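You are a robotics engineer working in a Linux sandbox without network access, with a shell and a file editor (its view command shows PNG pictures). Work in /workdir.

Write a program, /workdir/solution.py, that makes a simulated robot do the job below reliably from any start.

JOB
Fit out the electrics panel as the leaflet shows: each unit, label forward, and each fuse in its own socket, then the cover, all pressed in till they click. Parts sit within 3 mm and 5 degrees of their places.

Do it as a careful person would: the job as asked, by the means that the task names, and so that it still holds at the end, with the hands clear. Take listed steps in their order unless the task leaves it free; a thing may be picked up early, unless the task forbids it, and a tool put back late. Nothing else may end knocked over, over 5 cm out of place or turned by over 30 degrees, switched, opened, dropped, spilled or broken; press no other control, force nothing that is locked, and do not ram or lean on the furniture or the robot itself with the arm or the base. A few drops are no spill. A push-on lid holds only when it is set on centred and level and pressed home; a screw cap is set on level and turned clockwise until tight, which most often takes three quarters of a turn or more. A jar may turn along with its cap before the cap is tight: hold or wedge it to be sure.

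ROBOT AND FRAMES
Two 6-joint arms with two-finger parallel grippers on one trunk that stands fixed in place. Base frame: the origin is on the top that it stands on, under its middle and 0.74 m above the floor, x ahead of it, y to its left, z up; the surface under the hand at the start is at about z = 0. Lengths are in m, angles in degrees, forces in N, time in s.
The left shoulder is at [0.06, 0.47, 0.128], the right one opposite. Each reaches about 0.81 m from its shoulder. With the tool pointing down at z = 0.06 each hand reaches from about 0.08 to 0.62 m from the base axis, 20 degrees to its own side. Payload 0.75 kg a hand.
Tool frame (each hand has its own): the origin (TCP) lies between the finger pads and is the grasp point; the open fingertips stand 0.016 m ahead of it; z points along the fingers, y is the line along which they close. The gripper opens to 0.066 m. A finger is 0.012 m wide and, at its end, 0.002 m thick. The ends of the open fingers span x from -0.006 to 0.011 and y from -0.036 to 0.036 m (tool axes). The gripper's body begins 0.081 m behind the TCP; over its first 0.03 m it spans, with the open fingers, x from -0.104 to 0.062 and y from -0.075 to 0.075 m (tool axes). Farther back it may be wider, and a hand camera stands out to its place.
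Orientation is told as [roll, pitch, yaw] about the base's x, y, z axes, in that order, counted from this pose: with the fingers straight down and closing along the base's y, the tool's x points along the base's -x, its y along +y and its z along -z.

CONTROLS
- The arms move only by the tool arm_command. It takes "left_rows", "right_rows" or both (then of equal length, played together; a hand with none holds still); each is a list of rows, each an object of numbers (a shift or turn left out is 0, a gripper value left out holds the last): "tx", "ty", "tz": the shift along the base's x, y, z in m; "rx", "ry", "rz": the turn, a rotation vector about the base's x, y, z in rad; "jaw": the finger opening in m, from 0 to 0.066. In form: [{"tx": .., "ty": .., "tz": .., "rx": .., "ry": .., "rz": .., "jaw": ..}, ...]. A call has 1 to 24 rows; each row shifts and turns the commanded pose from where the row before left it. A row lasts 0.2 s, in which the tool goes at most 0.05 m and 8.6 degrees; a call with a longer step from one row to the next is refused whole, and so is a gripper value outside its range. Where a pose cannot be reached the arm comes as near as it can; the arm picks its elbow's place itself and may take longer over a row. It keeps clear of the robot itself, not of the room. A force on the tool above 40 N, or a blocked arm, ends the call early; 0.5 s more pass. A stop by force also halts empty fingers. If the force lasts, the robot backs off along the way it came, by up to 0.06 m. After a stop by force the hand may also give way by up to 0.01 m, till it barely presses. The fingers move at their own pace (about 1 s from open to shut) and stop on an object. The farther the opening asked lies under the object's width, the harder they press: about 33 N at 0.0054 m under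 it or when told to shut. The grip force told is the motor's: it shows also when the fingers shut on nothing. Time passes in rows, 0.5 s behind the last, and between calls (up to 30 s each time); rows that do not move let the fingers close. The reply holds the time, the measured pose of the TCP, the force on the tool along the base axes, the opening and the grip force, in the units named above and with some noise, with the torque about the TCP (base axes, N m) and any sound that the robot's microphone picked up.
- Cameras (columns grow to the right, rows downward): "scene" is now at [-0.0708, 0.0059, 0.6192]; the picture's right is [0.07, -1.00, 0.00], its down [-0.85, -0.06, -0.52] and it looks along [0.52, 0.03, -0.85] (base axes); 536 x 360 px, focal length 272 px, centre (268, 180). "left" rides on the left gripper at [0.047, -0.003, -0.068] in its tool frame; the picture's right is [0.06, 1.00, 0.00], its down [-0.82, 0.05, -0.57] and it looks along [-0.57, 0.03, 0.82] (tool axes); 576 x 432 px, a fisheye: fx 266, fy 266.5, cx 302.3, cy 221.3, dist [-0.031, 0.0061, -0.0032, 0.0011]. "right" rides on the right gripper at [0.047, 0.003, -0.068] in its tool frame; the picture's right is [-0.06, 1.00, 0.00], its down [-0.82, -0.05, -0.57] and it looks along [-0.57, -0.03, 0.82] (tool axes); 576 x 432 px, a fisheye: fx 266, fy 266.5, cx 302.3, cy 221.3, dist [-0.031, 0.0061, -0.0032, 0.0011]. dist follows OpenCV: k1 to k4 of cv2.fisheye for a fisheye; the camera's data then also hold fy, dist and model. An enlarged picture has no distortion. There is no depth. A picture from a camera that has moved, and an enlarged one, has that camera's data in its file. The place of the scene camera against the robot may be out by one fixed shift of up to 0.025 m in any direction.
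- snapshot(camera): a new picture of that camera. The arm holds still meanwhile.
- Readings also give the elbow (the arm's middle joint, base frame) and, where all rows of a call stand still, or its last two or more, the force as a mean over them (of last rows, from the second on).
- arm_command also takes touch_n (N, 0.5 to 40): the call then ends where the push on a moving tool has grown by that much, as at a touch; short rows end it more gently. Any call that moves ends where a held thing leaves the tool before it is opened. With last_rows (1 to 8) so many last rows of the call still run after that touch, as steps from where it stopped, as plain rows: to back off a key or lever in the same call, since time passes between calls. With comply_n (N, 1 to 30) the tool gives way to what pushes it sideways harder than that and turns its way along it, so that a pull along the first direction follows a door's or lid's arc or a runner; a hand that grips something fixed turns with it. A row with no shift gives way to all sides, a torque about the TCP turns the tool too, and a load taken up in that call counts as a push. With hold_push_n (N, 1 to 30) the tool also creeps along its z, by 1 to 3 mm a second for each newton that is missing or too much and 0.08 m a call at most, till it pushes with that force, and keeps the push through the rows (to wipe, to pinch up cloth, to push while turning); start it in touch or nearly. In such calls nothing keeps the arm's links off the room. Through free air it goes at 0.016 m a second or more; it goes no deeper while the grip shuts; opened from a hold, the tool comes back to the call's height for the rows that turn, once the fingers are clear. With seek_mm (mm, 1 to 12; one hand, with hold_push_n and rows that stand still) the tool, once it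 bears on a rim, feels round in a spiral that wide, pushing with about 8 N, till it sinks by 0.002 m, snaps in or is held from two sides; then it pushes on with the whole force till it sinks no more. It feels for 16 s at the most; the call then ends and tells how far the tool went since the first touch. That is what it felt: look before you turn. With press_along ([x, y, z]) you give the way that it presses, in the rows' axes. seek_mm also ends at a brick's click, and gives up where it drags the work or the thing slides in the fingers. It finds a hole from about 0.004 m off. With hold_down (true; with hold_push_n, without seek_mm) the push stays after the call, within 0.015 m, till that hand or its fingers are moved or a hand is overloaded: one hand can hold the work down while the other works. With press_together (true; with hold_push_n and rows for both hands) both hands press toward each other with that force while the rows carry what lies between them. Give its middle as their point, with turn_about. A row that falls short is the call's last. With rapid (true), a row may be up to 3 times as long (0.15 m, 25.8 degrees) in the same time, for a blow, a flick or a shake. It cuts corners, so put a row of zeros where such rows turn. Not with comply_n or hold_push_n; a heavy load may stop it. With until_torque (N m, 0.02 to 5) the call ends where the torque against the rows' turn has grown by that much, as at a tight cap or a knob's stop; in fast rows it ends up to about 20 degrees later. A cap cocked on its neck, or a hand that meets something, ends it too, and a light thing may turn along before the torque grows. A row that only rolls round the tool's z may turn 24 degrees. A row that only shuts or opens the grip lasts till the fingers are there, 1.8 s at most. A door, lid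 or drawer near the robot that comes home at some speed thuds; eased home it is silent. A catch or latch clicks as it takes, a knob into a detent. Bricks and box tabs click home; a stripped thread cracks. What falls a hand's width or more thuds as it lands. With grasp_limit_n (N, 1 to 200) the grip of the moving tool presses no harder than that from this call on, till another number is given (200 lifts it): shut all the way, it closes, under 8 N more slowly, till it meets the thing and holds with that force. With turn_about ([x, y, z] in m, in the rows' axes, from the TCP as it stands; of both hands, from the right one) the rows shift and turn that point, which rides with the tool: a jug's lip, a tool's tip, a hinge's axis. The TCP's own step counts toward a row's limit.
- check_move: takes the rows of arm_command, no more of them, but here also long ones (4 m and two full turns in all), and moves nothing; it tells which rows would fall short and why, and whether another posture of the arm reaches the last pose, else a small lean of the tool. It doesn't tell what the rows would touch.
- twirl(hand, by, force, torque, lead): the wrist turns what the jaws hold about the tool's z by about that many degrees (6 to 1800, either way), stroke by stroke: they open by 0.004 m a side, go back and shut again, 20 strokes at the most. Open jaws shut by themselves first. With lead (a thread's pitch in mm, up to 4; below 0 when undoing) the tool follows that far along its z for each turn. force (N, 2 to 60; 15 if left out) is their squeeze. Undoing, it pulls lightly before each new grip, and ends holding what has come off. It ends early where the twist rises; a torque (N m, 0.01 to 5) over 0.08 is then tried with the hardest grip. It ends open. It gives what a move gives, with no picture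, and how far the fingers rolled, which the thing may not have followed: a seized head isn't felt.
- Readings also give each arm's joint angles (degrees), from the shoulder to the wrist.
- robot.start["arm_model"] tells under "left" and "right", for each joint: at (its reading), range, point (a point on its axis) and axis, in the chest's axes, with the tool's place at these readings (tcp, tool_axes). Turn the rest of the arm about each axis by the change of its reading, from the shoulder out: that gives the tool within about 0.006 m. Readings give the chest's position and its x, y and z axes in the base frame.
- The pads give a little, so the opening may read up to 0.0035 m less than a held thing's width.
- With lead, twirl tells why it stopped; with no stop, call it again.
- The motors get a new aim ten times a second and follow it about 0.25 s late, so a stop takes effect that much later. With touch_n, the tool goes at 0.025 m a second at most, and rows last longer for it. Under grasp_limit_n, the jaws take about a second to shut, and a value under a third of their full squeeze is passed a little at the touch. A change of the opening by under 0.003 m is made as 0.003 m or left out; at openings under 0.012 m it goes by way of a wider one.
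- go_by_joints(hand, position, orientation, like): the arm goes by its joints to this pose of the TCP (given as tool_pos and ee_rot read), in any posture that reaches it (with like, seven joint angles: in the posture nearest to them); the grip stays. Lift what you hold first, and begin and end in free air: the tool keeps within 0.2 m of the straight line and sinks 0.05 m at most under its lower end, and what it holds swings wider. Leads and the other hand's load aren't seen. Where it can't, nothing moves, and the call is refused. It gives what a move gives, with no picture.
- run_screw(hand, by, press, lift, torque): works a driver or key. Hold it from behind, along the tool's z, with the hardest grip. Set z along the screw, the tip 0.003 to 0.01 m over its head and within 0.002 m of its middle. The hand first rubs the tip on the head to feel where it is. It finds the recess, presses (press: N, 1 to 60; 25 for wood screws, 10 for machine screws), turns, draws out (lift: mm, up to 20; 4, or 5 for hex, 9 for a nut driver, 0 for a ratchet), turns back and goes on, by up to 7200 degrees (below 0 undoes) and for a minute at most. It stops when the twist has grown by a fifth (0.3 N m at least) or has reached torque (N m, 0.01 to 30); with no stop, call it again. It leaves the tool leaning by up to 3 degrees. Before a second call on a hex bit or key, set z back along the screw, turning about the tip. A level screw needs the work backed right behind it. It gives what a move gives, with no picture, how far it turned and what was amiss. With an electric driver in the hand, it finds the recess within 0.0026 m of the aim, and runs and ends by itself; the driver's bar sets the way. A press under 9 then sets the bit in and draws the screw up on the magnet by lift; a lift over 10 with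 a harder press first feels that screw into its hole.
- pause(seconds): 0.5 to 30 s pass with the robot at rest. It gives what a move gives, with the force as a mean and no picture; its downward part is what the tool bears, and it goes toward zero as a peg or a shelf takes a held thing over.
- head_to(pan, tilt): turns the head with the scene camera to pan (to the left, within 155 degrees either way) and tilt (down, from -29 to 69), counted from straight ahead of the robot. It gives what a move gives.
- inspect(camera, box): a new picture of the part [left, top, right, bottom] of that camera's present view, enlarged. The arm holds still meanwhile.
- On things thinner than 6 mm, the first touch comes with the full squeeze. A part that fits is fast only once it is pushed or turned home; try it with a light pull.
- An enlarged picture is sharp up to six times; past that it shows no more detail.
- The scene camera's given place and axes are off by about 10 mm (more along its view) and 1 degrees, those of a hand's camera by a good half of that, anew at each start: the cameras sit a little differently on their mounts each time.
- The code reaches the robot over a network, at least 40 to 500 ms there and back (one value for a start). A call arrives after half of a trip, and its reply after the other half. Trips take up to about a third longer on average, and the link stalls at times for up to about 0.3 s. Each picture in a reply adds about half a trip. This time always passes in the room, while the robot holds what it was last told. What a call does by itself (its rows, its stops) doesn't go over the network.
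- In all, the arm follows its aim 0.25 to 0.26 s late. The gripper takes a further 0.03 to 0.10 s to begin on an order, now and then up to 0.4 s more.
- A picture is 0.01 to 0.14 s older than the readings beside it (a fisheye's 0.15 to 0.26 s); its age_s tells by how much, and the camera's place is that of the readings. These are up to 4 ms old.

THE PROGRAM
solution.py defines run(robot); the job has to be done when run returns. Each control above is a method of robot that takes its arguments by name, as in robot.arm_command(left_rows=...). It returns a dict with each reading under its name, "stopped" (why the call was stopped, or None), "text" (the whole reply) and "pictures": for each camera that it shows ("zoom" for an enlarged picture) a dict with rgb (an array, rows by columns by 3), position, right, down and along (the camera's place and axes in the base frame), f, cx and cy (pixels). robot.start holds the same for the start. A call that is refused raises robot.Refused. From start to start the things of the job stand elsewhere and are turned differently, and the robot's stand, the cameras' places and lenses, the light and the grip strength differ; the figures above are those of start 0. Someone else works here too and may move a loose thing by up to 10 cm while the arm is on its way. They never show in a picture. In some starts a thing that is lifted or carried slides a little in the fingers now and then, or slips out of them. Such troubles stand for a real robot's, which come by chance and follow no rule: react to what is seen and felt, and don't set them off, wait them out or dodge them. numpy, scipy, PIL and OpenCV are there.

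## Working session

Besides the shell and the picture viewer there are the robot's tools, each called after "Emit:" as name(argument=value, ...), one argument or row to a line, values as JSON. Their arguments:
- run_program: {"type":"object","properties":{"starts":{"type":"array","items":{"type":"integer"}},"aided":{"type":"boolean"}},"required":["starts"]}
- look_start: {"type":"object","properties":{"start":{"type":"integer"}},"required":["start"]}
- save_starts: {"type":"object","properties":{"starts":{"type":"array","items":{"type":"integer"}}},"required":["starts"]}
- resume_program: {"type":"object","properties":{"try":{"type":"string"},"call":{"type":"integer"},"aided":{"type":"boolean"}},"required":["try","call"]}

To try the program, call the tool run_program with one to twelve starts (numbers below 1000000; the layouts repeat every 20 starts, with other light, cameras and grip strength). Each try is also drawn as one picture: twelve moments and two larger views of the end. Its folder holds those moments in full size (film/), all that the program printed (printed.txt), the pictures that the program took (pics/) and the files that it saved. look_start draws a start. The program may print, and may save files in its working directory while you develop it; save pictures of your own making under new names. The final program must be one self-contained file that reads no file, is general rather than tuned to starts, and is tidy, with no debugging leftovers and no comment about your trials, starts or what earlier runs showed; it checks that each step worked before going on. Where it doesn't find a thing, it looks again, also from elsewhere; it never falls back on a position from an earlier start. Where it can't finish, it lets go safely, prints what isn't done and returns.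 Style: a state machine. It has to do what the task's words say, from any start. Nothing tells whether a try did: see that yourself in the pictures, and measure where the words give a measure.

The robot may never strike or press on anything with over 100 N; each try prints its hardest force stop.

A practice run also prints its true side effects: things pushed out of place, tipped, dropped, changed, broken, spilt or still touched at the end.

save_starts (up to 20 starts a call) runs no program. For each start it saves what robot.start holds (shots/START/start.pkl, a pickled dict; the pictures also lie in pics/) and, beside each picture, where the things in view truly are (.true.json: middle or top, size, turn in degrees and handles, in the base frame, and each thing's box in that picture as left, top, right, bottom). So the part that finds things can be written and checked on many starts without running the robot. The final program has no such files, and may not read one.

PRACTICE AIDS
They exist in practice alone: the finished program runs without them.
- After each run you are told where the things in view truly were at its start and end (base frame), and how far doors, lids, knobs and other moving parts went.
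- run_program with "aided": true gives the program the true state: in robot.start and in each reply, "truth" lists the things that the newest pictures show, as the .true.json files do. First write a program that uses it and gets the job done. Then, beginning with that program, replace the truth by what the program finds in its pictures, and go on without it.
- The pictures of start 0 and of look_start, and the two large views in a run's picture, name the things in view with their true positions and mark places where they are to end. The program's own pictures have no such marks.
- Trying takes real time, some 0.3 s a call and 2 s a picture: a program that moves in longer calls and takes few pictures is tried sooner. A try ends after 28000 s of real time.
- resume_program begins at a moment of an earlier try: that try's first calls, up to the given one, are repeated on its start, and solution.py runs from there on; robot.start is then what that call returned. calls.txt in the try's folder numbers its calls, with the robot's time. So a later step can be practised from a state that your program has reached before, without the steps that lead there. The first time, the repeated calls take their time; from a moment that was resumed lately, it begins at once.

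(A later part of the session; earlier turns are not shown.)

```bash
cd /workdir; cat src/i_job.py
```

```text
# ---------------------------------------------------------------- the job

State = enum.Enum("State", "SET_UP CHOOSE FIND SEARCH PICK DRAG INSPECT HAND_OVER INSERT CHECK PRESS PUT_DOWN "
                           "RECOVER FINISH DONE")
SURE, LIKELY = 1.05, 0.65
ATTEMPTS, ATTEMPTS_IN_HAND = 8, 4
FINGERTIP = np.array([3.5, 0, 16]) * MM


class Job:
    """The state machine. Each state is a method of the same name that returns the next state."""

    def __init__(self, robot):
        self.rig, self.room = Rig(robot), []
        self.todo, self.fitted, self.put_off, self.part = list(PARTS), [], [], None
        self.places, self.refuted = {}, []
        self.overview, self.before, self.change = None, None, None
        self.holds, self.failed = [], []
        self.attempts, self.attempts_in_hand, self.presses = 0, 0, 0
        self.calibrated, self.key_known, self.in_socket, self.home = False, False, False, False

    def run(self, state=State.SET_UP):
        while state is not State.DONE:
            note_state(self, state)
            try:
                state = getattr(self, state.name.lower())()
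            except (Trouble, self.rig.robot.Refused) as trouble:
                print(f"{state.name.lower()}: {trouble}")
                note("TROUBLE", trouble)
                self.attempts += 1
                self.attempts_in_hand += 1
                state = State.RECOVER if self.attempts < 2 * ATTEMPTS else State.DONE
        missing = [part.name for part in PARTS if part not in self.fitted]
        print("Not done: " + ", ".join(missing) if missing else "All parts are in.")

    # ---- what is where

    @property
    def holder(self):
        return next((arm for arm in self.rig.arms if arm.part), None)

    def things(self, without=None):
        """The room and the parts in it."""
        return self.room + [(part.shape, T) for part, T in self.places.items() if part is not without]

    def known(self, view, without):
        """All that may show in a view, but for one part."""
        arms = [arm.bodies()[:1] if arm is view.arm else arm.bodies() for arm in self.rig.arms]
        things = self.room + [(part.shape, T) for part, T in self.places.items() if part is not without and not part.clear]
        return things + arms[0] + arms[1]

    # ---- moving

    def travel(self, arm, q, jaw=None):
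        other = self.rig.other(arm)
        for margin in (0.018, 0.008):
            route = find_route(arm, q, self.things() + other.bodies() + other.cargo(), margin)
            if route:
                return arm.follow(route, 0.7 if arm.part else 1.0, jaw)
        raise Trouble(f"no way for the {arm.side} arm")

    def park(self, *arms):
        for arm in arms:
            if np.abs(arm.q - arm.rest).max() > 5 * DEG:
                self.travel(arm, arm.rest)

    def point_camera(self, arm, target, yaw, lean, distance):
        """Brings a hand's camera to a distance from a target. The figures are those for the left hand."""
        side = -arm.chain.sign
        T = hand_pose((0, 0, 0), yaw * side, np.multiply(lean, (side, 1)))
        T[:3, 3] = np.multiply(target, (1, side, 1)) - apply(T @ arm.told_mount, distance * unit((0, -0.28, 1)))
        self.travel(arm, np.clip(arm.posture(T), JOINT_LOW, JOINT_HIGH), OPEN)

    def show(self, arm, costs):
        """Holds the part up in free air, at the best of the poses that these costs rate. True if there is one."""
        hold = self.holds[0]._replace(grip=inv(arm.held))
        T = pose_in_air(self.part, [hold], self.things() + self.rig.other(arm).bodies(), costs)
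        if T is not None:
            self.travel(arm, arm.posture(T @ hold.grip))
        return T is not None

    def withdraw(self, arm, opening):
        """Lets go and draws the fingers back."""
        arm.set_jaw(min(opening, OPEN))
        arm.part = None
        arm.follow(arm.line(arm.tool() @ shift(z=-STANDOFF), 0.012), 0.6)
        arm.engaged = False

    def lift(self, arm):
        arm.follow(arm.line(shift(z=0.045) @ arm.tool(), 0.012), 0.5)
        arm.engaged = False

    # ---- looking

    def calibrate_arm(self, arm):
        looks = (((0, 0.03, 0.04), 0, (0, 0), 0.22), ((0, 0.02, 0.04), -80, (-15, 0), 0.17),
                 ((-0.01, 0, 0.04), 60, (-20, -10), 0.17), ((0, 0, 0.04), -20, (-25, 20), 0.2),
                 ((-0.02, 0.2, 0.02), -100, (0, 0), 0.22))
        sightings = 0
        for look in looks:
            self.point_camera(arm, *look)
            if look is looks[0]:
                self.rig.measure_mount(arm)
            sightings += self.rig.sight(arm.enlarge(WIDE_BOX), arm.bodies()[:1])
        self.park(arm)
        if sightings < 3:
            raise Trouble(f"the {arm.side} camera doesn't find the panel")

    def zoom_on(self, part, point, guesses, cast, arm=None):
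        """The best fit of a part in an enlarged picture of a point, from the scene camera or from an arm's."""
        view = arm.look_at(point, 2.4 * part.radius) if arm else self.rig.scene_view([point])
        view.cast, known = cast, self.known(view, part)
        view.change = self.change if part is self.part and not arm else None
        fit = search_part(part, view, point, known, guesses)[0]
        if np.linalg.norm(apply(fit.T, part.middle) - point) > 0.4 * part.radius:
            fit = search_part(part, view, apply(fit.T, part.middle), known, [fit.T])[0]
        middle = apply(fit.T, part.middle)
        fit.merit = fit.merit - 0.25 * self.doubts(part, middle) if at_station(middle) else 0
        note("zoom", part.name, fit.merit, apply(fit.T, part.middle) / MM)
        note_truth(part, fit.T)
        note_view("zoom", facing(view, apply(fit.T, part.middle), part.radius / 70), [(part.shape, fit.T)], known, part.clear)
        return fit

    def doubts(self, part, point):
        """How often a part was not at a place where it seemed to be."""
        return sum(other is part and np.linalg.norm(point - wrong) < part.radius for other, wrong in self.refuted)

    def try_spots(self, part, spots, cast, arm=None):
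        """Fits of a part at places where it may lie, up to the first that is sure."""
        fits = []
        for point in sorted(spots, key=lambda p: self.doubts(part, p)):
            fits.append(self.zoom_on(part, point, [], cast, arm))
            if fits[-1].merit > SURE:
                break
        return fits

    def adopt(self, part, fits):
        """Takes the best of some fits as a part's place, if it is likely."""
        best = max(fits, key=lambda fit: fit.merit, default=None)
        if best and best.merit > LIKELY:
            self.places[part] = upright(part, best.T)

    def survey(self, parts):
        """Finds loose parts with the scene camera: first where they were last seen, then wherever one may lie."""
        overview = self.overview = self.rig.scene_view(area(-0.24, 0.22, -0.38, 0.38))
        balance(overview, self.known(overview, None)[2:])
        self.change = self.before and difference(overview, self.before, self.rig.bodies())
        tiles = []
        for part in parts:
            last, known = self.places.pop(part, None), self.known(overview, part)
            glances = [(search_part(part, overview, apply(T, part.middle), known, [T], count=0)[0], T)
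                       for T in [last] * (last is not None) + part.stands]
            note("overview", part.name, [f.merit for f, _ in glances])
            unmoved = last is not None and glances[0][0].merit > 0.75 and alike(part, glances[0][0].T, last, 0.006, 20)
            if unmoved and part is not self.part:
                self.places[part] = last
                continue
            glances.sort(key=lambda glance: -glance[0].merit)
            fits = [self.zoom_on(part, apply(T, part.middle), [T], overview.cast) for _, T in glances[:1]]
            if all(fit.merit < SURE - 0.15 for fit in fits):
                tiles = tiles or [self.rig.scene_view(area(x, x + 0.26, y, y + 0.44))
                                  for x in (-0.28, -0.04) for y in (-0.42, -0.02)]
                for tile in tiles:
                    tile.cast = overview.cast
                spots = hints(part, tiles, known)[:8 if part is self.part else 4]
                if part is self.part and self.change:
                    spots[1:1] = changes(part, self.change)[:3]
                    note("changes", spots[1:4])
                for fit in fits:
                    fit.merit += 0.1 * (last is not None and alike(part, fit.T, last, 0.015, 180))
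                fits += self.try_spots(part, spots, overview.cast)
            self.adopt(part, fits)

    def look_for(self, arm, expected, resting, count=12):
        """The pose of the part near an expected one as an arm's camera sees it, or None."""
        part, point = self.part, apply(expected, self.part.middle)
        view = arm.look_at(point, 1.9 * part.radius)
        known = self.known(view, part)
        balance(view, known[2:])
        if resting:
            fit = search_part(part, view, point, known, [expected], True, count, 0.2)[0]
            T = upright(part, nearest_twin(part, fit.T, expected))
        else:
            fit = fit_offered(part, view, expected, known)
            T = fit.T
        note("look", arm.side, fit.merit, fit.score, tw(inv(expected) @ T))
        note_truth(part, T)
        note_view("look", view, [(part.shape, T)], known, part.clear)
        return T if fit.merit > (0.55 if resting else 0.42) else None

    def look_closely(self, arm, T):
        """Brings a hand to a standoff from a pose and finds the resting part anew from there."""
        self.park(self.rig.other(arm))
        self.travel(arm, arm.posture(T @ shift(z=-STANDOFF - 0.015)), OPEN)
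        seen = self.look_for(arm, self.places[self.part], True)
        if seen is None:
            self.refute(f"the {self.part.name} isn't where it seemed to be")
        self.places[self.part] = seen
        return seen

    def refute(self, reason):
        """Gives up the place where the part seemed to lie."""
        self.refuted.append((self.part, apply(self.places.pop(self.part), self.part.middle)))
        raise Trouble(reason)

    def measure_hold(self, arm, thorough=False):
        """Finds anew how the part sits between the fingers."""
        part = self.part
        if not gripping(arm.opening, self.holds[0].width):
            raise Trouble(f"the {part.name} has left the fingers")
        T = arm.tool() @ arm.held
        view = arm.look_at(apply(T, part.middle), 1.3 * part.radius)
        fit = fit_held(part, view, self.known(view, part), thorough)
        T = nearest_twin(part, fit.T, T)
        if part.keyed and fit.score > 0.3:
            turned = read_lettering(part, T, view) if part.round else read_label(part, T, view, arm.bodies()[:1])
            if turned is not None:
                T, self.key_known = turned, True
        note("hold", arm.side, fit.score, fit.merit, fit.count, arm.opening / MM, tw(inv(arm.tool()) @ T @ inv(arm.held)))
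        note_truth(part, T)
        note_view("hold", view, [(part.shape, T), arm.bodies()[0]], (), part.clear)
        arm.held = inv(arm.tool()) @ T

    def read_key(self, arm):
        """Shows a unit's plug to the scene camera to see which way its key and label point."""
        part, eye = self.part, self.rig.scene_pose[:3, 3]
        towards = np.einsum("nji,nj->ni", air()[:, :3, :3], unit(eye - air()[:, :3, 3]))
        costs = np.where(towards[:, 2] < -0.5, 6 * (1 + towards[:, 2]), np.inf)
        hand = Shape(fingers(arm.opening).solids + PALM.solids)
        for corner in itertools.product((-0.012, 0.012), (-0.012, 0.012), [0.002]):
            costs[np.isfinite(hand.cast(apply(arm.held, corner), towards @ arm.held[:3, :3].T)[0])] += 4
        for _ in range(4):
            if not self.show(arm, costs):
                break
            self.measure_hold(arm)
            T = arm.tool() @ arm.held
            view = self.rig.scene_view([apply(T, part.middle)])
            known = self.known(view, part)
            fit = fit_offered(part, view, T, known)
            seen, margin = find_key(part, fit.T, view, known)
            note("show", fit.merit, margin, tw(inv(T) @ seen))
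            note_truth(part, seen)
            note_view("show", facing(view, apply(T, part.middle), part.radius / 100), [(part.shape, seen)], known)
            if fit.merit > 0.42 and margin > 0.14:
                arm.held = inv(arm.tool()) @ nearest_twin(part, T, seen)
                self.key_known = True
                return
            costs[towards @ unit(apply(inv(T), eye)) > np.cos(25 * DEG)] = np.inf
        raise Trouble(f"the key of the {part.name} doesn't show")

    def sight_seat(self, arm):
        """Where the part's seat lies by an arm's own readings, from a picture of the panel."""
        view = arm.enlarge(WIDE_BOX)
        others = [(part.shape, T) for part, T in self.places.items() if not part.clear] + arm.bodies()[:1] + arm.cargo()
        fit = place_camera([view], others, weights(3, 1), (14, 8, 4, 2))
        if fit.score < 0.55:
            fit = max(fit, locate(view, others), key=lambda f: f.score)
        note("seat", fit.score, fit.count, tw(inv(self.part.seat) @ view.T @ inv(fit.T) @ self.part.seat))
        if fit.score < 0.42:
            raise Trouble("the panel doesn't show")
        return view.T @ inv(fit.T) @ self.part.seat

    # ---- handling

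    def plan(self):
        """Chooses the holds for the part, from where it lies or is held. True if there are any."""
        part, arm = self.part, self.holder
        options = []
        if not arm:
            sunk = -clearance((part.shape, self.places[part]), firm(self.things(part)), 0)
            self.places[part] = shift(z=sunk) @ self.places[part]
        for twin in part.twins[:1] if part.keyed else part.twins:
            place = arm.tool() @ arm.held @ twin if arm else self.places[part] @ twin
            present = arm and Hold(arm, inv(arm.held @ twin), self.holds[0].width)
            cost, holds = plan_holds(self.rig, part, place, present, self.things(part), self.failed)
            options.append((cost + gap(place, part.seat)[1] / 120, holds, twin))
        _, holds, twin = min(options, key=lambda option: option[0])
        if not holds:
            return False
        self.holds = holds
        if arm:
            arm.held = arm.held @ twin
        else:
            self.places[part] = self.places[part] @ twin
        return True

    def fingertip_pose(self, point, way):
        """The arm and the pose that suit best to set the shut fingertips on a point and move them by a way."""
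        poses = np.array([hand_pose(point, yaw, lean) @ shift(*-FINGERTIP)
                          for yaw in range(0, 360, 15) for lean in ((0, 0), (15, 0), (-15, 0), (0, 15), (0, -15))])
        options = []
        for arm in self.rig.arms:
            costs = reach_costs(arm, [poses, poses @ shift(z=-STANDOFF), shift(*way) @ poses], 15) + lean_costs(poses, 25, 50)
< truncated lines 296-297 >
...T, shift(*way) @ T)), arm, T)
                        for cost, T in zip(costs, poses) if cost < costs.min() + 3]
        cost, arm, T = min(options, key=lambda option: option[0], default=(np.inf, None, None))
        return (arm, T) if np.isfinite(cost) else (None, None)

    def grasp(self, hold, T, resting):
        """From the standoff, brings a hand onto the part at T and shuts it. Gives the part's pose in the hand."""
        arm, grip, width = hold
        self.failed.append(hold)
        arm.engaged = True
        arm.follow(arm.line(T @ grip @ shift(z=-0.032)), jaw=max(wide_enough(width), 0.04))
        seen = self.look_for(arm, T, resting, 0)
        if seen is None or not alike(self.part, seen, T, 0.008, 12):
            raise Trouble(f"the {self.part.name} isn't where it was")
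        if gap(arm.tool(), seen @ grip)[1] > 1.5:
            arm.follow(arm.line(seen @ grip @ shift(z=-0.026)))
        sweep = [(fingers(opening), seen @ grip) for opening in (width, wide_enough(width))]
        arm.set_jaw(just_free(width) if room_for(sweep, self.things(self.part), 0.003) < 0.003 else wide_enough(width))
        flat = resting and self.part.stands and abs(seen[2, 1]) > 0.9
        if arm.creep(CONTACT, apply(seen @ grip, CONTACT) - 0.002 * EZ * bool(flat)) > 0.004:
            raise Trouble(f"something is in the way of the {arm.side} hand")
        arm.relax()
        arm.set_jaw(0)
        note("grasp", arm.side, arm.opening / MM, width / MM, tw(inv(seen @ grip) @ arm.tool()))
        if not gripping(arm.opening, width):
            raise Trouble(f"the fingers missed the {self.part.name}")
        self.failed.pop()
        held = inv(arm.tool()) @ seen
        return shift(y=-apply(held, apply(grip, CONTACT))[1]) @ held

    def align(self, arm):
        """Brings the part to just over its socket. Gives its seat by the arm's readings, or None if the part has slid."""
        part, planned = self.part, arm.held
        self.travel(arm, arm.posture(part.seat @ shift(z=part.travel + HOVER) @ inv(arm.held)))
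        for height in (0.01, 0.018, 0.01, None):
            self.measure_hold(arm)
            if not alike(part, arm.held, planned, 0.005, 6, strict=True):
                return None
            seat = self.sight_seat(arm)
            note("align", tw(inv(seat) @ arm.tool() @ arm.held))
            distance, turned = gap(arm.tool() @ arm.held, seat @ shift(z=part.travel))
            if height is None or (distance < 0.023 and turned < 1.3):
                return seat
            arm.follow(arm.line(seat @ shift(z=part.travel + height) @ inv(arm.held)), 0.6)

    # ---- states

    def set_up(self):
        rig = self.rig
        for arm in rig.arms:
            arm.follow([arm.rest])
        if not any(rig.find_station(tilt) for tilt in (50, 56, 44)):
            raise Trouble("the panel isn't in sight")
        self.room = FIXTURES + [WALL, (LEAFLET, find_leaflet(rig.scene))] + [(shape, rig.base) for shape in TRUNK]
        note("leaflet", tw(self.room[-4][1]))
        for arm in rig.arms:
            self.calibrate_arm(arm)
        self.room[-len(TRUNK):] = [(shape, rig.base) for shape in TRUNK]
        self.calibrated = True
        return State.CHOOSE

    def choose(self):
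        if self.part and self.part not in self.fitted + self.put_off:
            self.put_off.append(self.part)
            self.todo.insert(max(len(self.todo) - 1, 0), self.part)
        if not self.todo or (self.todo[0].clear and any(part.stands and part not in self.fitted for part in PARTS)):
            return State.FINISH
        self.part, self.attempts, self.failed, self.in_socket = self.todo.pop(0), 0, [], False
        return State.FIND

    def find(self):
        self.park(*self.rig.arms)
        self.survey([self.part] + self.todo)
        return State.PICK if self.part in self.places else State.SEARCH

    def search(self):
        """Looks over the whole station with the hands' cameras."""
        fits = []
        for arm in self.rig.arms:
            for target, yaw in (((-0.08, 0.1, 0), -60), ((0.09, 0.1, 0), -60), ((0.06, 0.3, 0), -30), ((-0.1, 0.3, 0), -60)):
                if all(fit.merit < SURE for fit in fits):
                    self.point_camera(arm, target, yaw, (0, 0), 0.27)
                    view = arm.enlarge(WIDE_BOX)
                    balance(view, self.known(view, self.part)[2:])
                    fits += self.try_spots(self.part, hints(self.part, [view], self.known(view, self.part))[:3], view.cast, arm)
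            self.park(arm)
        self.adopt(self.part, fits)
        if self.part not in self.places:
            self.attempts += ATTEMPTS // 3
            raise Trouble(f"the {self.part.name} isn't in sight")
        return State.PICK

    def pick(self):
        part = self.part
        for _ in range(3):
            if not self.plan():
                return State.DRAG
            arm, grip, _ = self.holds[0]
            expected = self.places[part]
            if alike(part, self.look_closely(arm, expected @ grip), expected, 0.008, 8):
                break
        arm.held = self.grasp(self.holds[0], self.places[part], True)
        arm.part, self.key_known, self.attempts_in_hand = part, not part.keyed, 0
        self.refuted, self.before = [], self.overview
        del self.places[part]
        self.lift(arm)
        return State.INSPECT

    def drag(self):
        """Slides a part that can't be taken where it lies to a freer spot, with the shut fingertips on its top."""
        part, place, obstacles = self.part, self.places[self.part], self.things(self.part)
        ways = ways_out(part, place, obstacles)
        way = next((way for way in ways[:8] if plan_holds(self.rig, part, shift(*way) @ place, None, obstacles, [])[1]), ways[0])
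        arm, T = self.fingertip_pose(top_of(part, place), way)
        if not arm:
            self.refute(f"the {part.name} is out of reach")
        top = top_of(part, self.look_closely(arm, T))
        note("drag", arm.side, top / MM, way / MM)
        arm.set_jaw(0)
        arm.engaged = True
        arm.follow(arm.line(pose(T[:3, :3], top + 0.014 * EZ) @ shift(*-FINGERTIP)), 0.6)
        arm.creep(FINGERTIP, top - 0.001 * EZ)
        arm.wipe(way)
        note("   dragged", (apply(arm.tool(), FINGERTIP) - top) / MM, arm.force)
        self.withdraw(arm, 0)
        self.attempts += 1
        return State.RECOVER

    def inspect(self):
        arm = self.holder
        self.park(self.rig.other(arm))
        if self.attempts_in_hand:
            self.show(arm, 3 * (1 - air()[:, 2, 2]))
        self.measure_hold(arm, self.attempts_in_hand > 0)
        if not self.key_known:
            self.read_key(arm)
        if not self.plan():
            raise Trouble(f"no way to bring the {self.part.name} to its socket")
        return State.INSERT if len(self.holds) == 1 else State.HAND_OVER

    def hand_over(self):
        part, (giver, grip, width), hold = self.part, *self.holds[:2]
        taker = hold.arm
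        self.park(taker)
        meeting = pose_in_air(part, self.holds[:2], self.things())
        if meeting is None:
            raise Trouble("the hands can't meet")
        self.travel(giver, giver.posture(meeting @ grip))
        self.measure_hold(giver)
        if not alike(part, giver.held, inv(grip), 0.003, 5, strict=True):
            self.attempts += 1
            return State.INSPECT if self.attempts < ATTEMPTS else State.RECOVER
        expected = giver.tool() @ giver.held
        self.travel(taker, taker.posture(expected @ hold.grip @ shift(z=-STANDOFF - 0.015)), OPEN)
        seen = self.look_for(taker, expected, False)
        if seen is None:
            self.failed.append(hold)
            raise Trouble(f"the {taker.side} camera doesn't find the {part.name}")
        taker.held = self.grasp(hold, seen, False)
        taker.part, taker.engaged, giver.part, giver.engaged = part, False, None, True
        self.holds = self.holds[1:]
        self.withdraw(giver, width + 0.02)
        self.park(giver)
        return State.INSPECT

    def insert(self):
        part, arm, width = self.part, self.holder, self.holds[0].width
        self.park(self.rig.other(arm))
        seat = self.align(arm)
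        if seat is None:
            raise Trouble(f"the {part.name} has slid in the fingers")
        self.rig.clicked, self.presses, arm.engaged = False, 0, True
        foot = arm.held[:3, 3]

        def entered(share):
            x, y, z = apply(arm.tool(), arm.held[:3, 3]) - seat[:3, 3]
            return z < share * part.travel and np.hypot(x, y) < 0.005

        if arm.creep(foot, apply(seat, EZ * (part.travel + 0.002))) > 0.007 and part.clear:
            arm.held = arm.held @ part.flip
            raise Trouble(f"the {part.name} is held up by the fuses: its closed side is down")
        if not part.stands and arm.creep(foot, apply(seat, EZ * (part.travel - 0.004))) < 0.002:
            arm.push(foot)
        if not self.rig.clicked:
            arm.seek()
        if not self.rig.clicked and entered(0.87):
            arm.push(foot)
        note("   in?", self.rig.clicked, tw(inv(seat) @ arm.tool() @ arm.held))
        note_scene(self.rig, part.seat[:3, 3])
        note_truth(part, arm.tool() @ arm.held)
        if not self.rig.clicked and entered(0.6):
            # The part may as well have slid up between the fingers.
            self.measure_hold(arm)
            seat = self.sight_seat(arm)
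            note("   seen in?", tw(inv(seat) @ arm.tool() @ arm.held))
        if not self.rig.clicked and not entered(0.6):
            self.key_known = not part.keyed
            raise Trouble(f"the {part.name} missed its socket")
        self.in_socket, self.home, self.places[part] = True, self.rig.clicked, part.seat
        openings = [width + extra for extra in (0.02, 0.015, 0.011)
                    if clearance((fingers(width + extra), part.seat @ inv(arm.held)), self.things(part), 0.003) >= 0.003]
        self.withdraw(arm, max(openings + [just_free(width)]))
        return State.CHECK

    def check(self):
        part = self.part
        self.park(*self.rig.arms)
        view = self.rig.scene_view(np.add(area(-0.06, 0.06, -0.11, 0.11), 0.04 * EZ))
        view.T = place_camera([view], self.known(view, None)[len(FIXTURES):], weights(3, 0.3), (8, 4, 2)).T
        # From here a lean looks much like a change of height, but a unit's plug leaves it no room to lean.
        play = weights((0.3, 0.3, 8), (0.2, 0.2, 2)) if part.keyed else weights((0.5, 0.5, 8), 2)
        known, prior = self.known(view, part), (part.seat, play)
        fit = max((fit_pose([view], part.shape, part.seat @ shift(z=z), known, prior, (6, 3, 2), 3.0, part.clear)
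                   for z in np.arange(0, part.travel + 0.002, 0.003)), key=lambda fit: fit.score)
        note("check", part.name, fit.score, fit.count, tw(inv(part.seat) @ fit.T))
        note_truth(part, fit.T)
        note_view("check", view, [(part.shape, fit.T)], FIXTURES)
        distance, turned = gap(fit.T, part.seat)
        if self.home and fit.score > 0.2 and distance < 0.0025 and turned < 5:
            self.fitted.append(part)
            return State.CHOOSE
        if self.presses < 2 and turned < 10:
            return State.PRESS
        self.in_socket = False
        raise Trouble(f"the {part.name} doesn't sit right")

    def press(self):
        """Pushes a part that stands in its socket home with the shut fingertips."""
        part, top = self.part, EZ * self.part.shape.high[2]
        self.presses += 1
        arm, T = self.fingertip_pose(apply(part.seat, top), part.travel * EZ)
        if not arm:
            raise Trouble(f"no way to press the {part.name}")
        self.travel(arm, arm.posture(shift(z=part.travel + 0.015) @ T), OPEN)
        goal = apply(self.sight_seat(arm), top)
        arm.set_jaw(0)
        self.rig.clicked, arm.engaged = False, True
        arm.creep(FINGERTIP, goal + EZ * 0.004)
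        arm.push(FINGERTIP)
        note("   pressed to", (apply(arm.tool(), FINGERTIP) - goal) / MM)
        self.home = self.rig.clicked or apply(arm.tool(), FINGERTIP)[2] < goal[2] + 0.0025
        self.withdraw(arm, 0)
        return State.CHECK

    def put_down(self):
        """Lays the held part on a free spot of the board."""
        part, arm = self.part, self.holder
        obstacles, grip = self.things() + self.rig.other(arm).bodies(), inv(arm.held)
        sides = [turn(EX, 90 * k) for k in range(4)] + [turn(EY, 90), turn(EY, -90)]
        poses = np.array([shift(x, y, (BOARD_TOP + 1.5) * MM - apply(side, part.shape.corners - part.middle)[:, 2].min())
                          @ turn(EZ, yaw) @ side @ shift(*-part.middle) for side in sides for yaw in range(0, 360, 30)
                          for x in np.arange(-0.09, 0.1, 0.03) for y in np.arange(-0.25, 0.26, 0.025) if abs(y) > 0.14])
        costs = reach_costs(arm, [poses @ grip, poses @ grip @ shift(z=-STANDOFF)], 15) + lean_costs(poses @ grip, 40, 85)
        for T in poses[np.argsort(costs)[:np.isfinite(costs).sum()]]:
            free = clearance((part.shape, T), obstacles[2:], 0.015) >= 0.015
            if free and np.isfinite(crowding(arm, T @ grip, [OPEN], obstacles)):
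                self.travel(arm, arm.posture(shift(z=0.04) @ T @ grip))
                arm.engaged = True
                arm.creep(apply(arm.held, part.middle), apply(T, part.middle), 0.002)
                arm.relax()
                self.places[part] = T
                break
        else:
            self.park(self.rig.other(arm))
            self.travel(arm, arm.posture(hand_pose((-0.05, -0.22 * arm.chain.sign, 0.09))))
        self.withdraw(arm, wide_enough(self.holds[0].width))
        return State.RECOVER

    def recover(self):
        """Gets the hands clear, and takes up the work at the step that suits how things stand."""
        holder = self.holder
        if holder and holder.engaged and self.rig.clicked and gap(holder.tool() @ holder.held, self.part.seat)[0] < 0.008:
            self.in_socket, self.home, self.places[self.part] = True, True, self.part.seat
        for arm in sorted(self.rig.arms, key=lambda arm: bool(arm.part)):
            if arm.part and (self.in_socket or not gripping(arm.opening, self.holds[0].width)):
                arm.part = None
            if arm.engaged:
                arm.relax()
                self.lift(arm) if arm.part else self.withdraw(arm, max(arm.opening + 0.01, 0.013))
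        if not self.calibrated:
            return State.SET_UP if self.attempts < 3 else State.DONE
        if self.holder:
            return State.INSPECT if self.attempts < ATTEMPTS and self.attempts_in_hand < ATTEMPTS_IN_HAND else State.PUT_DOWN
        if self.attempts >= ATTEMPTS or self.part in self.fitted:
            return State.CHOOSE
        return State.CHECK if self.in_socket else State.FIND

    def finish(self):
        self.park(*self.rig.arms)
        return State.DONE


def run(robot):
    Job(robot).run()
```

```bash
cd /workdir; sed -n 867,1002p runs/040_start325/log.txt | cut -c1-150 | grep -v "creep"; ls runs/040_start325/dbg | sed -n '/67[0-9]_\|68[0-9]_\|72[0-9]_/p' | tr '\n' ' '
```

```text
669 ===== FIND fuse cover 1352.40 real 1651
670 overview fuse cover (0.81)
671 zoom fuse cover 0.81 [-100 -236 58]
671    truth  fuse cover est-true [55 -187 37] tilt 67.6/21 yaw -92.9/-105 true-seat [-133 -13 -36]
675 changes ([-0.07 -0.21 0.02] [-0.00 -0.06 0.02] [-0.10 0.17 0.02])
676 zoom fuse cover 0.64 [-75 169 61]
676    truth  fuse cover est-true [81 218 40] tilt 96.8/21 yaw 2.7/-105 true-seat [-133 -13 -36]
677 zoom fuse cover 0.82 [-101 -211 68]
677    truth  fuse cover est-true [55 -162 47] tilt 86.1/21 yaw 5.6/-105 true-seat [-133 -13 -36]
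678 zoom fuse cover 0.70 [-54 -53 94]
678    truth  fuse cover est-true [101 -3.97 73] tilt 94.0/21 yaw -177.5/-105 true-seat [-133 -13 -36]
679 zoom fuse cover 0.60 [-122 109 61]
679    truth  fuse cover est-true [33 158 40] tilt 69.9/21 yaw -88.6/-105 true-seat [-133 -13 -36]
680 zoom fuse cover 0.94 [-88 -235 43]
680    truth  fuse cover est-true [67 -186 22] tilt 91.0/21 yaw -20.4/-105 true-seat [-133 -13 -36]
681 zoom fuse cover 0.77 [-128 -95 43]
681    truth  fuse cover est-true [27 -46 22] tilt 154.3/21 yaw 167.5/-105 true-seat [-133 -13 -36]
682 zoom fuse cover 0.70 [102 -194 32]
682    truth  fuse cover est-true [258 -145 11] tilt 127.8/21 yaw -0.8/-105 true-seat [-133 -13 -36]
683 zoom fuse cover 0.57 [46 -243 58]
683    truth  fuse cover est-true [202 -194 37] tilt 126.0/21 yaw 84.0/-105 true-seat [-133 -13 -36]
684 zoom fuse cover 0.59 [-122 110 59]
684    truth  fuse cover est-true [34 159 38] tilt 70.1/21 yaw -89.5/-105 true-seat [-133 -13 -36]
685 zoom fuse cover 0.73 [-124 35 56]
685    truth  fuse cover est-true [31 84 35] tilt 112.6/21 yaw 93.6/-105 true-seat [-133 -13 -36]
685 ===== PICK fuse cover 1352.40 real 1688
685 plan fuse cover 4.70 37 0.25 0.63 [1.70 0.28] ((right [-0.87 0.50 0.00] [0.00 0.00 -1.00] [0.00 -9.00 12]) (left [0.00 -0.00 -1.00] [1.00 0.00 0.0
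685 plan fuse cover 4.73 44 0.28 0.63 [1.70 0.28] ((right [0.87 0.50 0.00] [0.00 0.00 1.00] [0.00 -9.00 12]) (left [0.00 -0.00 -1.00] [1.00 0.00 0.00]
687 look right 0.35 0.34 [-0.03 0.89 -0.73 2.91 5.05 2.88]
687    truth  fuse cover est-true [66 -186 21] tilt 96.2/21 yaw 151.8/-105 true-seat [-133 -13 -36]
687 TROUBLE the fuse cover isn't where it seemed to be
687 ===== RECOVER fuse cover 1387.80 real 1695
687 ===== FIND fuse cover 1387.80 real 1695
689 overview fuse cover ()
693 changes ([-0.00 -0.06 0.02] [-0.07 -0.21 0.02] [-0.10 -0.25 0.02])
694 zoom fuse cover 0.70 [-60 180 29]
694    truth  fuse cover est-true [96 229 8.49] tilt 89.4/21 yaw -39.3/-105 true-seat [-133 -13 -36]
695 zoom fuse cover 0.79 [-42 -61 96]
695    truth  fuse cover est-true [113 -12 75] tilt 84.3/21 yaw -177.4/-105 true-seat [-133 -13 -36]
696 zoom fuse cover 0.72 [-130 -104 48]
696    truth  fuse cover est-true [26 -55 27] tilt 141.5/21 yaw 21.4/-105 true-seat [-133 -13 -36]
697 zoom fuse cover 0.54 [38 -254 55]
697    truth  fuse cover est-true [194 -205 34] tilt 56.9/21 yaw -178.0/-105 true-seat [-133 -13 -36]
698 zoom fuse cover 0.68 [101 -186 33]
698    truth  fuse cover est-true [256 -137 12] tilt 127.9/21 yaw -0.3/-105 true-seat [-133 -13 -36]
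699 zoom fuse cover 0.64 [-122 102 60]
699    truth  fuse cover est-true [34 151 39] tilt 69.8/21 yaw -88.6/-105 true-seat [-133 -13 -36]
700 zoom fuse cover 0.78 [-122 42 60]
700    truth  fuse cover est-true [33 91 39] tilt 69.8/21 yaw -84.8/-105 true-seat [-133 -13 -36]
701 zoom fuse cover 0.69 [1.05 -145 57]
701    truth  fuse cover est-true [157 -96 36] tilt 69.4/21 yaw 148.3/-105 true-seat [-133 -13 -36]
702 zoom fuse cover 0.56 [-98 -218 67]
702    truth  fuse cover est-true [58 -169 46] tilt 78.2/21 yaw -112.8/-105 true-seat [-133 -13 -36]
703 zoom fuse cover 0.67 [-89 -235 44]
703    truth  fuse cover est-true [67 -186 23] tilt 91.3/21 yaw -3.6/-105 true-seat [-133 -13 -36]
703 ===== PICK fuse cover 1394.90 real 1731
703 plan fuse cover 3.39 34 0.43 0.63 [0.20 0.28] ((left [0.00 1.00 0.00] [-1.00 0.00 0.00] [0.00 -9.00 12]) (right [0.00 -0.00 -1.00] [-1.00 0.00 0.0
703 plan fuse cover 3.38 23 0.43 0.09 [0.20 0.81] ((left [0.00 -1.00 0.00] [1.00 0.00 0.00] [0.00 9.00 12]) (right [0.00 -0.00 -1.00] [1.00 0.00 0.00]
705 look left 0.55 0.59 [-16 -8.49 1.03 -15 18 28]
705    truth  fuse cover est-true [105 -13 65] tilt 61.4/21 yaw 42.0/-105 true-seat [-133 -13 -36]
705 TROUBLE the fuse cover isn't where it seemed to be
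705 ===== RECOVER fuse cover 1429.00 real 1740
705 ===== FIND fuse cover 1429.00 real 1740
707 overview fuse cover ()
711 changes ([-0.07 -0.21 0.02] [-0.00 -0.06 0.02] [-0.10 0.17 0.02])
712 zoom fuse cover 0.60 [-72 170 59]
712    truth  fuse cover est-true [83 219 38] tilt 70.1/21 yaw -78.6/-105 true-seat [-133 -13 -36]
713 zoom fuse cover 0.91 [-25 -36 60]
713    truth  fuse cover est-true [130 13 39] tilt 1.0/21 yaw 0.1/-105 true-seat [-133 -13 -36]
714 zoom fuse cover 0.60 [-122 110 59]
714    truth  fuse cover est-true [34 159 38] tilt 69.8/21 yaw -90.4/-105 true-seat [-133 -13 -36]
715 zoom fuse cover 0.81 [-124 -96 32]
715    truth  fuse cover est-true [31 -47 11] tilt 12.2/21 yaw 177.6/-105 true-seat [-133 -13 -36]
716 zoom fuse cover 0.58 [49 -251 56]
716    truth  fuse cover est-true [205 -202 35] tilt 126.3/21 yaw 84.0/-105 true-seat [-133 -13 -36]
717 zoom fuse cover 0.63 [100 -199 34]
717    truth  fuse cover est-true [256 -150 13] tilt 128.3/21 yaw -9.5/-105 true-seat [-133 -13 -36]
718 zoom fuse cover 0.60 [-122 109 61]
718    truth  fuse cover est-true [33 158 40] tilt 69.9/21 yaw -88.3/-105 true-seat [-133 -13 -36]
719 zoom fuse cover 0.79 [-125 29 57]
719    truth  fuse cover est-true [31 78 36] tilt 112.5/21 yaw 91.0/-105 true-seat [-133 -13 -36]
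720 zoom fuse cover 0.61 [-88 -238 42]
720    truth  fuse cover est-true [68 -189 21] tilt 178.1/21 yaw -2.2/-105 true-seat [-133 -13 -36]
721 zoom fuse cover 0.69 [-90 -238 44]
721    truth  fuse cover est-true [66 -189 23] tilt 89.9/21 yaw 98.0/-105 true-seat [-133 -13 -36]
721 ===== PICK fuse cover 1436.40 real 1777
721 plan fuse cover 0.85 82 0.14 0.63 [0.08] ((right [0.00 -0.00 -1.00] [-1.00 0.00 0.00] [0.00 0.00 18]))
721 plan fuse cover 0.85 63 0.14 0.63 [0.08] ((right [0.00 -0.00 -1.00] [-1.00 0.00 0.00] [0.00 0.00 18]))
723 look right 0.67 0.61 [0.92 -1.08 -3.30 -0.91 -0.39 0.18]
723    truth  fuse cover est-true [131 12 40] tilt 0.1/21 yaw 0.3/-105 true-seat [-133 -13 -36]
725 look right 0.63 0.57 [-0.23 0.37 -2.99 0.36 -0.20 0.01]
725    truth  fuse cover est-true [131 12 37] tilt 0.5/21 yaw 0.3/-105 true-seat [-133 -13 -36]
734 grasp right 17.80 33.00 [0.92 -2.87 0.11 0.09 0.30 0.09]
734 TROUBLE the fingers missed the fuse cover
734 ===== RECOVER fuse cover 1486.70 real 1796
737 ===== FIND fuse cover 1492.20 real 1799
739 overview fuse cover (0.65)
740 zoom fuse cover 0.84 [-23 -36 60]
740    truth  fuse cover est-true [132 13 39] tilt 4.8/21 yaw 1.0/-105 true-seat [-133 -13 -36]
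744 changes ([-0.07 -0.21 0.02] [-0.00 -0.06 0.02] [-0.10 0.17 0.02])
745 zoom fuse cover 0.63 [-61 181 41]
745    truth  fuse cover est-true [94 230 20] tilt 90.3/21 yaw 80.3/-105 true-seat [-133 -13 -36]
746 zoom fuse cover 0.62 [-28 -36 64]
746    truth  fuse cover est-true [127 13 43] tilt 89.7/21 yaw 107.2/-105 true-seat [-133 -13 -36]
747 zoom fuse cover 0.61 [-121 105 57]
747    truth  fuse cover est-true [34 154 36] tilt 70.1/21 yaw -90.3/-105 true-seat [-133 -13 -36]
748 zoom fuse cover 0.80 [-126 -97 37]
748    truth  fuse cover est-true [30 -48 16] tilt 162.0/21 yaw 7.4/-105 true-seat [-133 -13 -36]
749 zoom fuse cover 0.52 [43 -244 53]
749    truth  fuse cover est-true [198 -195 32] tilt 133.7/21 yaw 92.7/-105 true-seat [-133 -13 -36]
750 zoom fuse cover 0.66 [104 -192 32]
750    truth  fuse cover est-true [259 -143 11] tilt 53.2/21 yaw -175.0/-105 true-seat [-133 -13 -36]
751 zoom fuse cover 0.64 [-121 111 58]
751    truth  fuse cover est-true [34 160 37] tilt 69.6/21 yaw -89.2/-105 true-seat [-133 -13 -36]
752 zoom fuse cover 0.78 [-121 38 56]
752    truth  fuse cover est-true [35 87 35] tilt 70.0/21 yaw -90.7/-105 true-seat [-133 -13 -36]
753 zoom fuse cover 0.51 [-95 -228 53]
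753    truth  fuse cover est-true [61 -179 32] tilt 70.1/21 yaw -121.6/-105 true-seat [-133 -13 -36]
754 zoom fuse cover 0.68 [-89 -238 43]
754    truth  fuse cover est-true [66 -189 22] tilt 90.3/21 yaw 58.2/-105 true-seat [-133 -13 -36]
754 ===== PICK fuse cover 1496.90 real 1838
754 plan fuse cover 0.53 30 -0.26 0.71 [0.08] ((right [0.00 -0.00 -1.00] [1.00 0.00 0.00] [0.00 0.00 18]))
754 plan fuse cover 0.53 30 -0.26 0.71 [0.08] ((right [0.00 -0.00 -1.00] [1.00 0.00 0.00] [0.00 0.00 18]))
756 look right 0.58 0.57 [-0.60 0.47 -2.06 0.83 -6.87 -0.93]
756    truth  fuse cover est-true [130 13 42] tilt 11.6/21 yaw -0.2/-105 true-seat [-133 -13 -36]
758 look right 0.49 0.41 [-1.55 -0.48 0.30 -2.37 12 -1.87]
758    truth  fuse cover est-true [131 13 42] tilt 0.3/21 yaw -1.8/-105 true-seat [-133 -13 -36]
758 TROUBLE the fuse cover isn't where it was
758 ===== RECOVER fuse cover 1535.90 real 1848
761 ===== FIND fuse cover 1542.30 real 1850
763 overview fuse cover (0.60)
671_zoom.jpg 671_zoom.pkl 676_zoom.jpg 676_zoom.pkl 677_zoom.jpg 677_zoom.pkl 678_zoom.jpg 678_zoom.pkl 679_zoom.jpg 679_zoom.pkl 680_zoom.jpg 680_zoom.pkl 681_zoom.jpg 681_zoom.pkl 682_zoom.jpg 682_zoom.pkl 683_zoom.jpg 683_zoom.pkl 684_zoom.jpg 684_zoom.pkl 685_zoom.jpg 685_zoom.pkl 687_look.jpg 687_look.pkl 720_zoom.jpg 720_zoom.pkl 721_zoom.jpg 721_zoom.pkl 723_look.jpg 723_look.pkl 725_look.jpg 725_look.pkl 
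```

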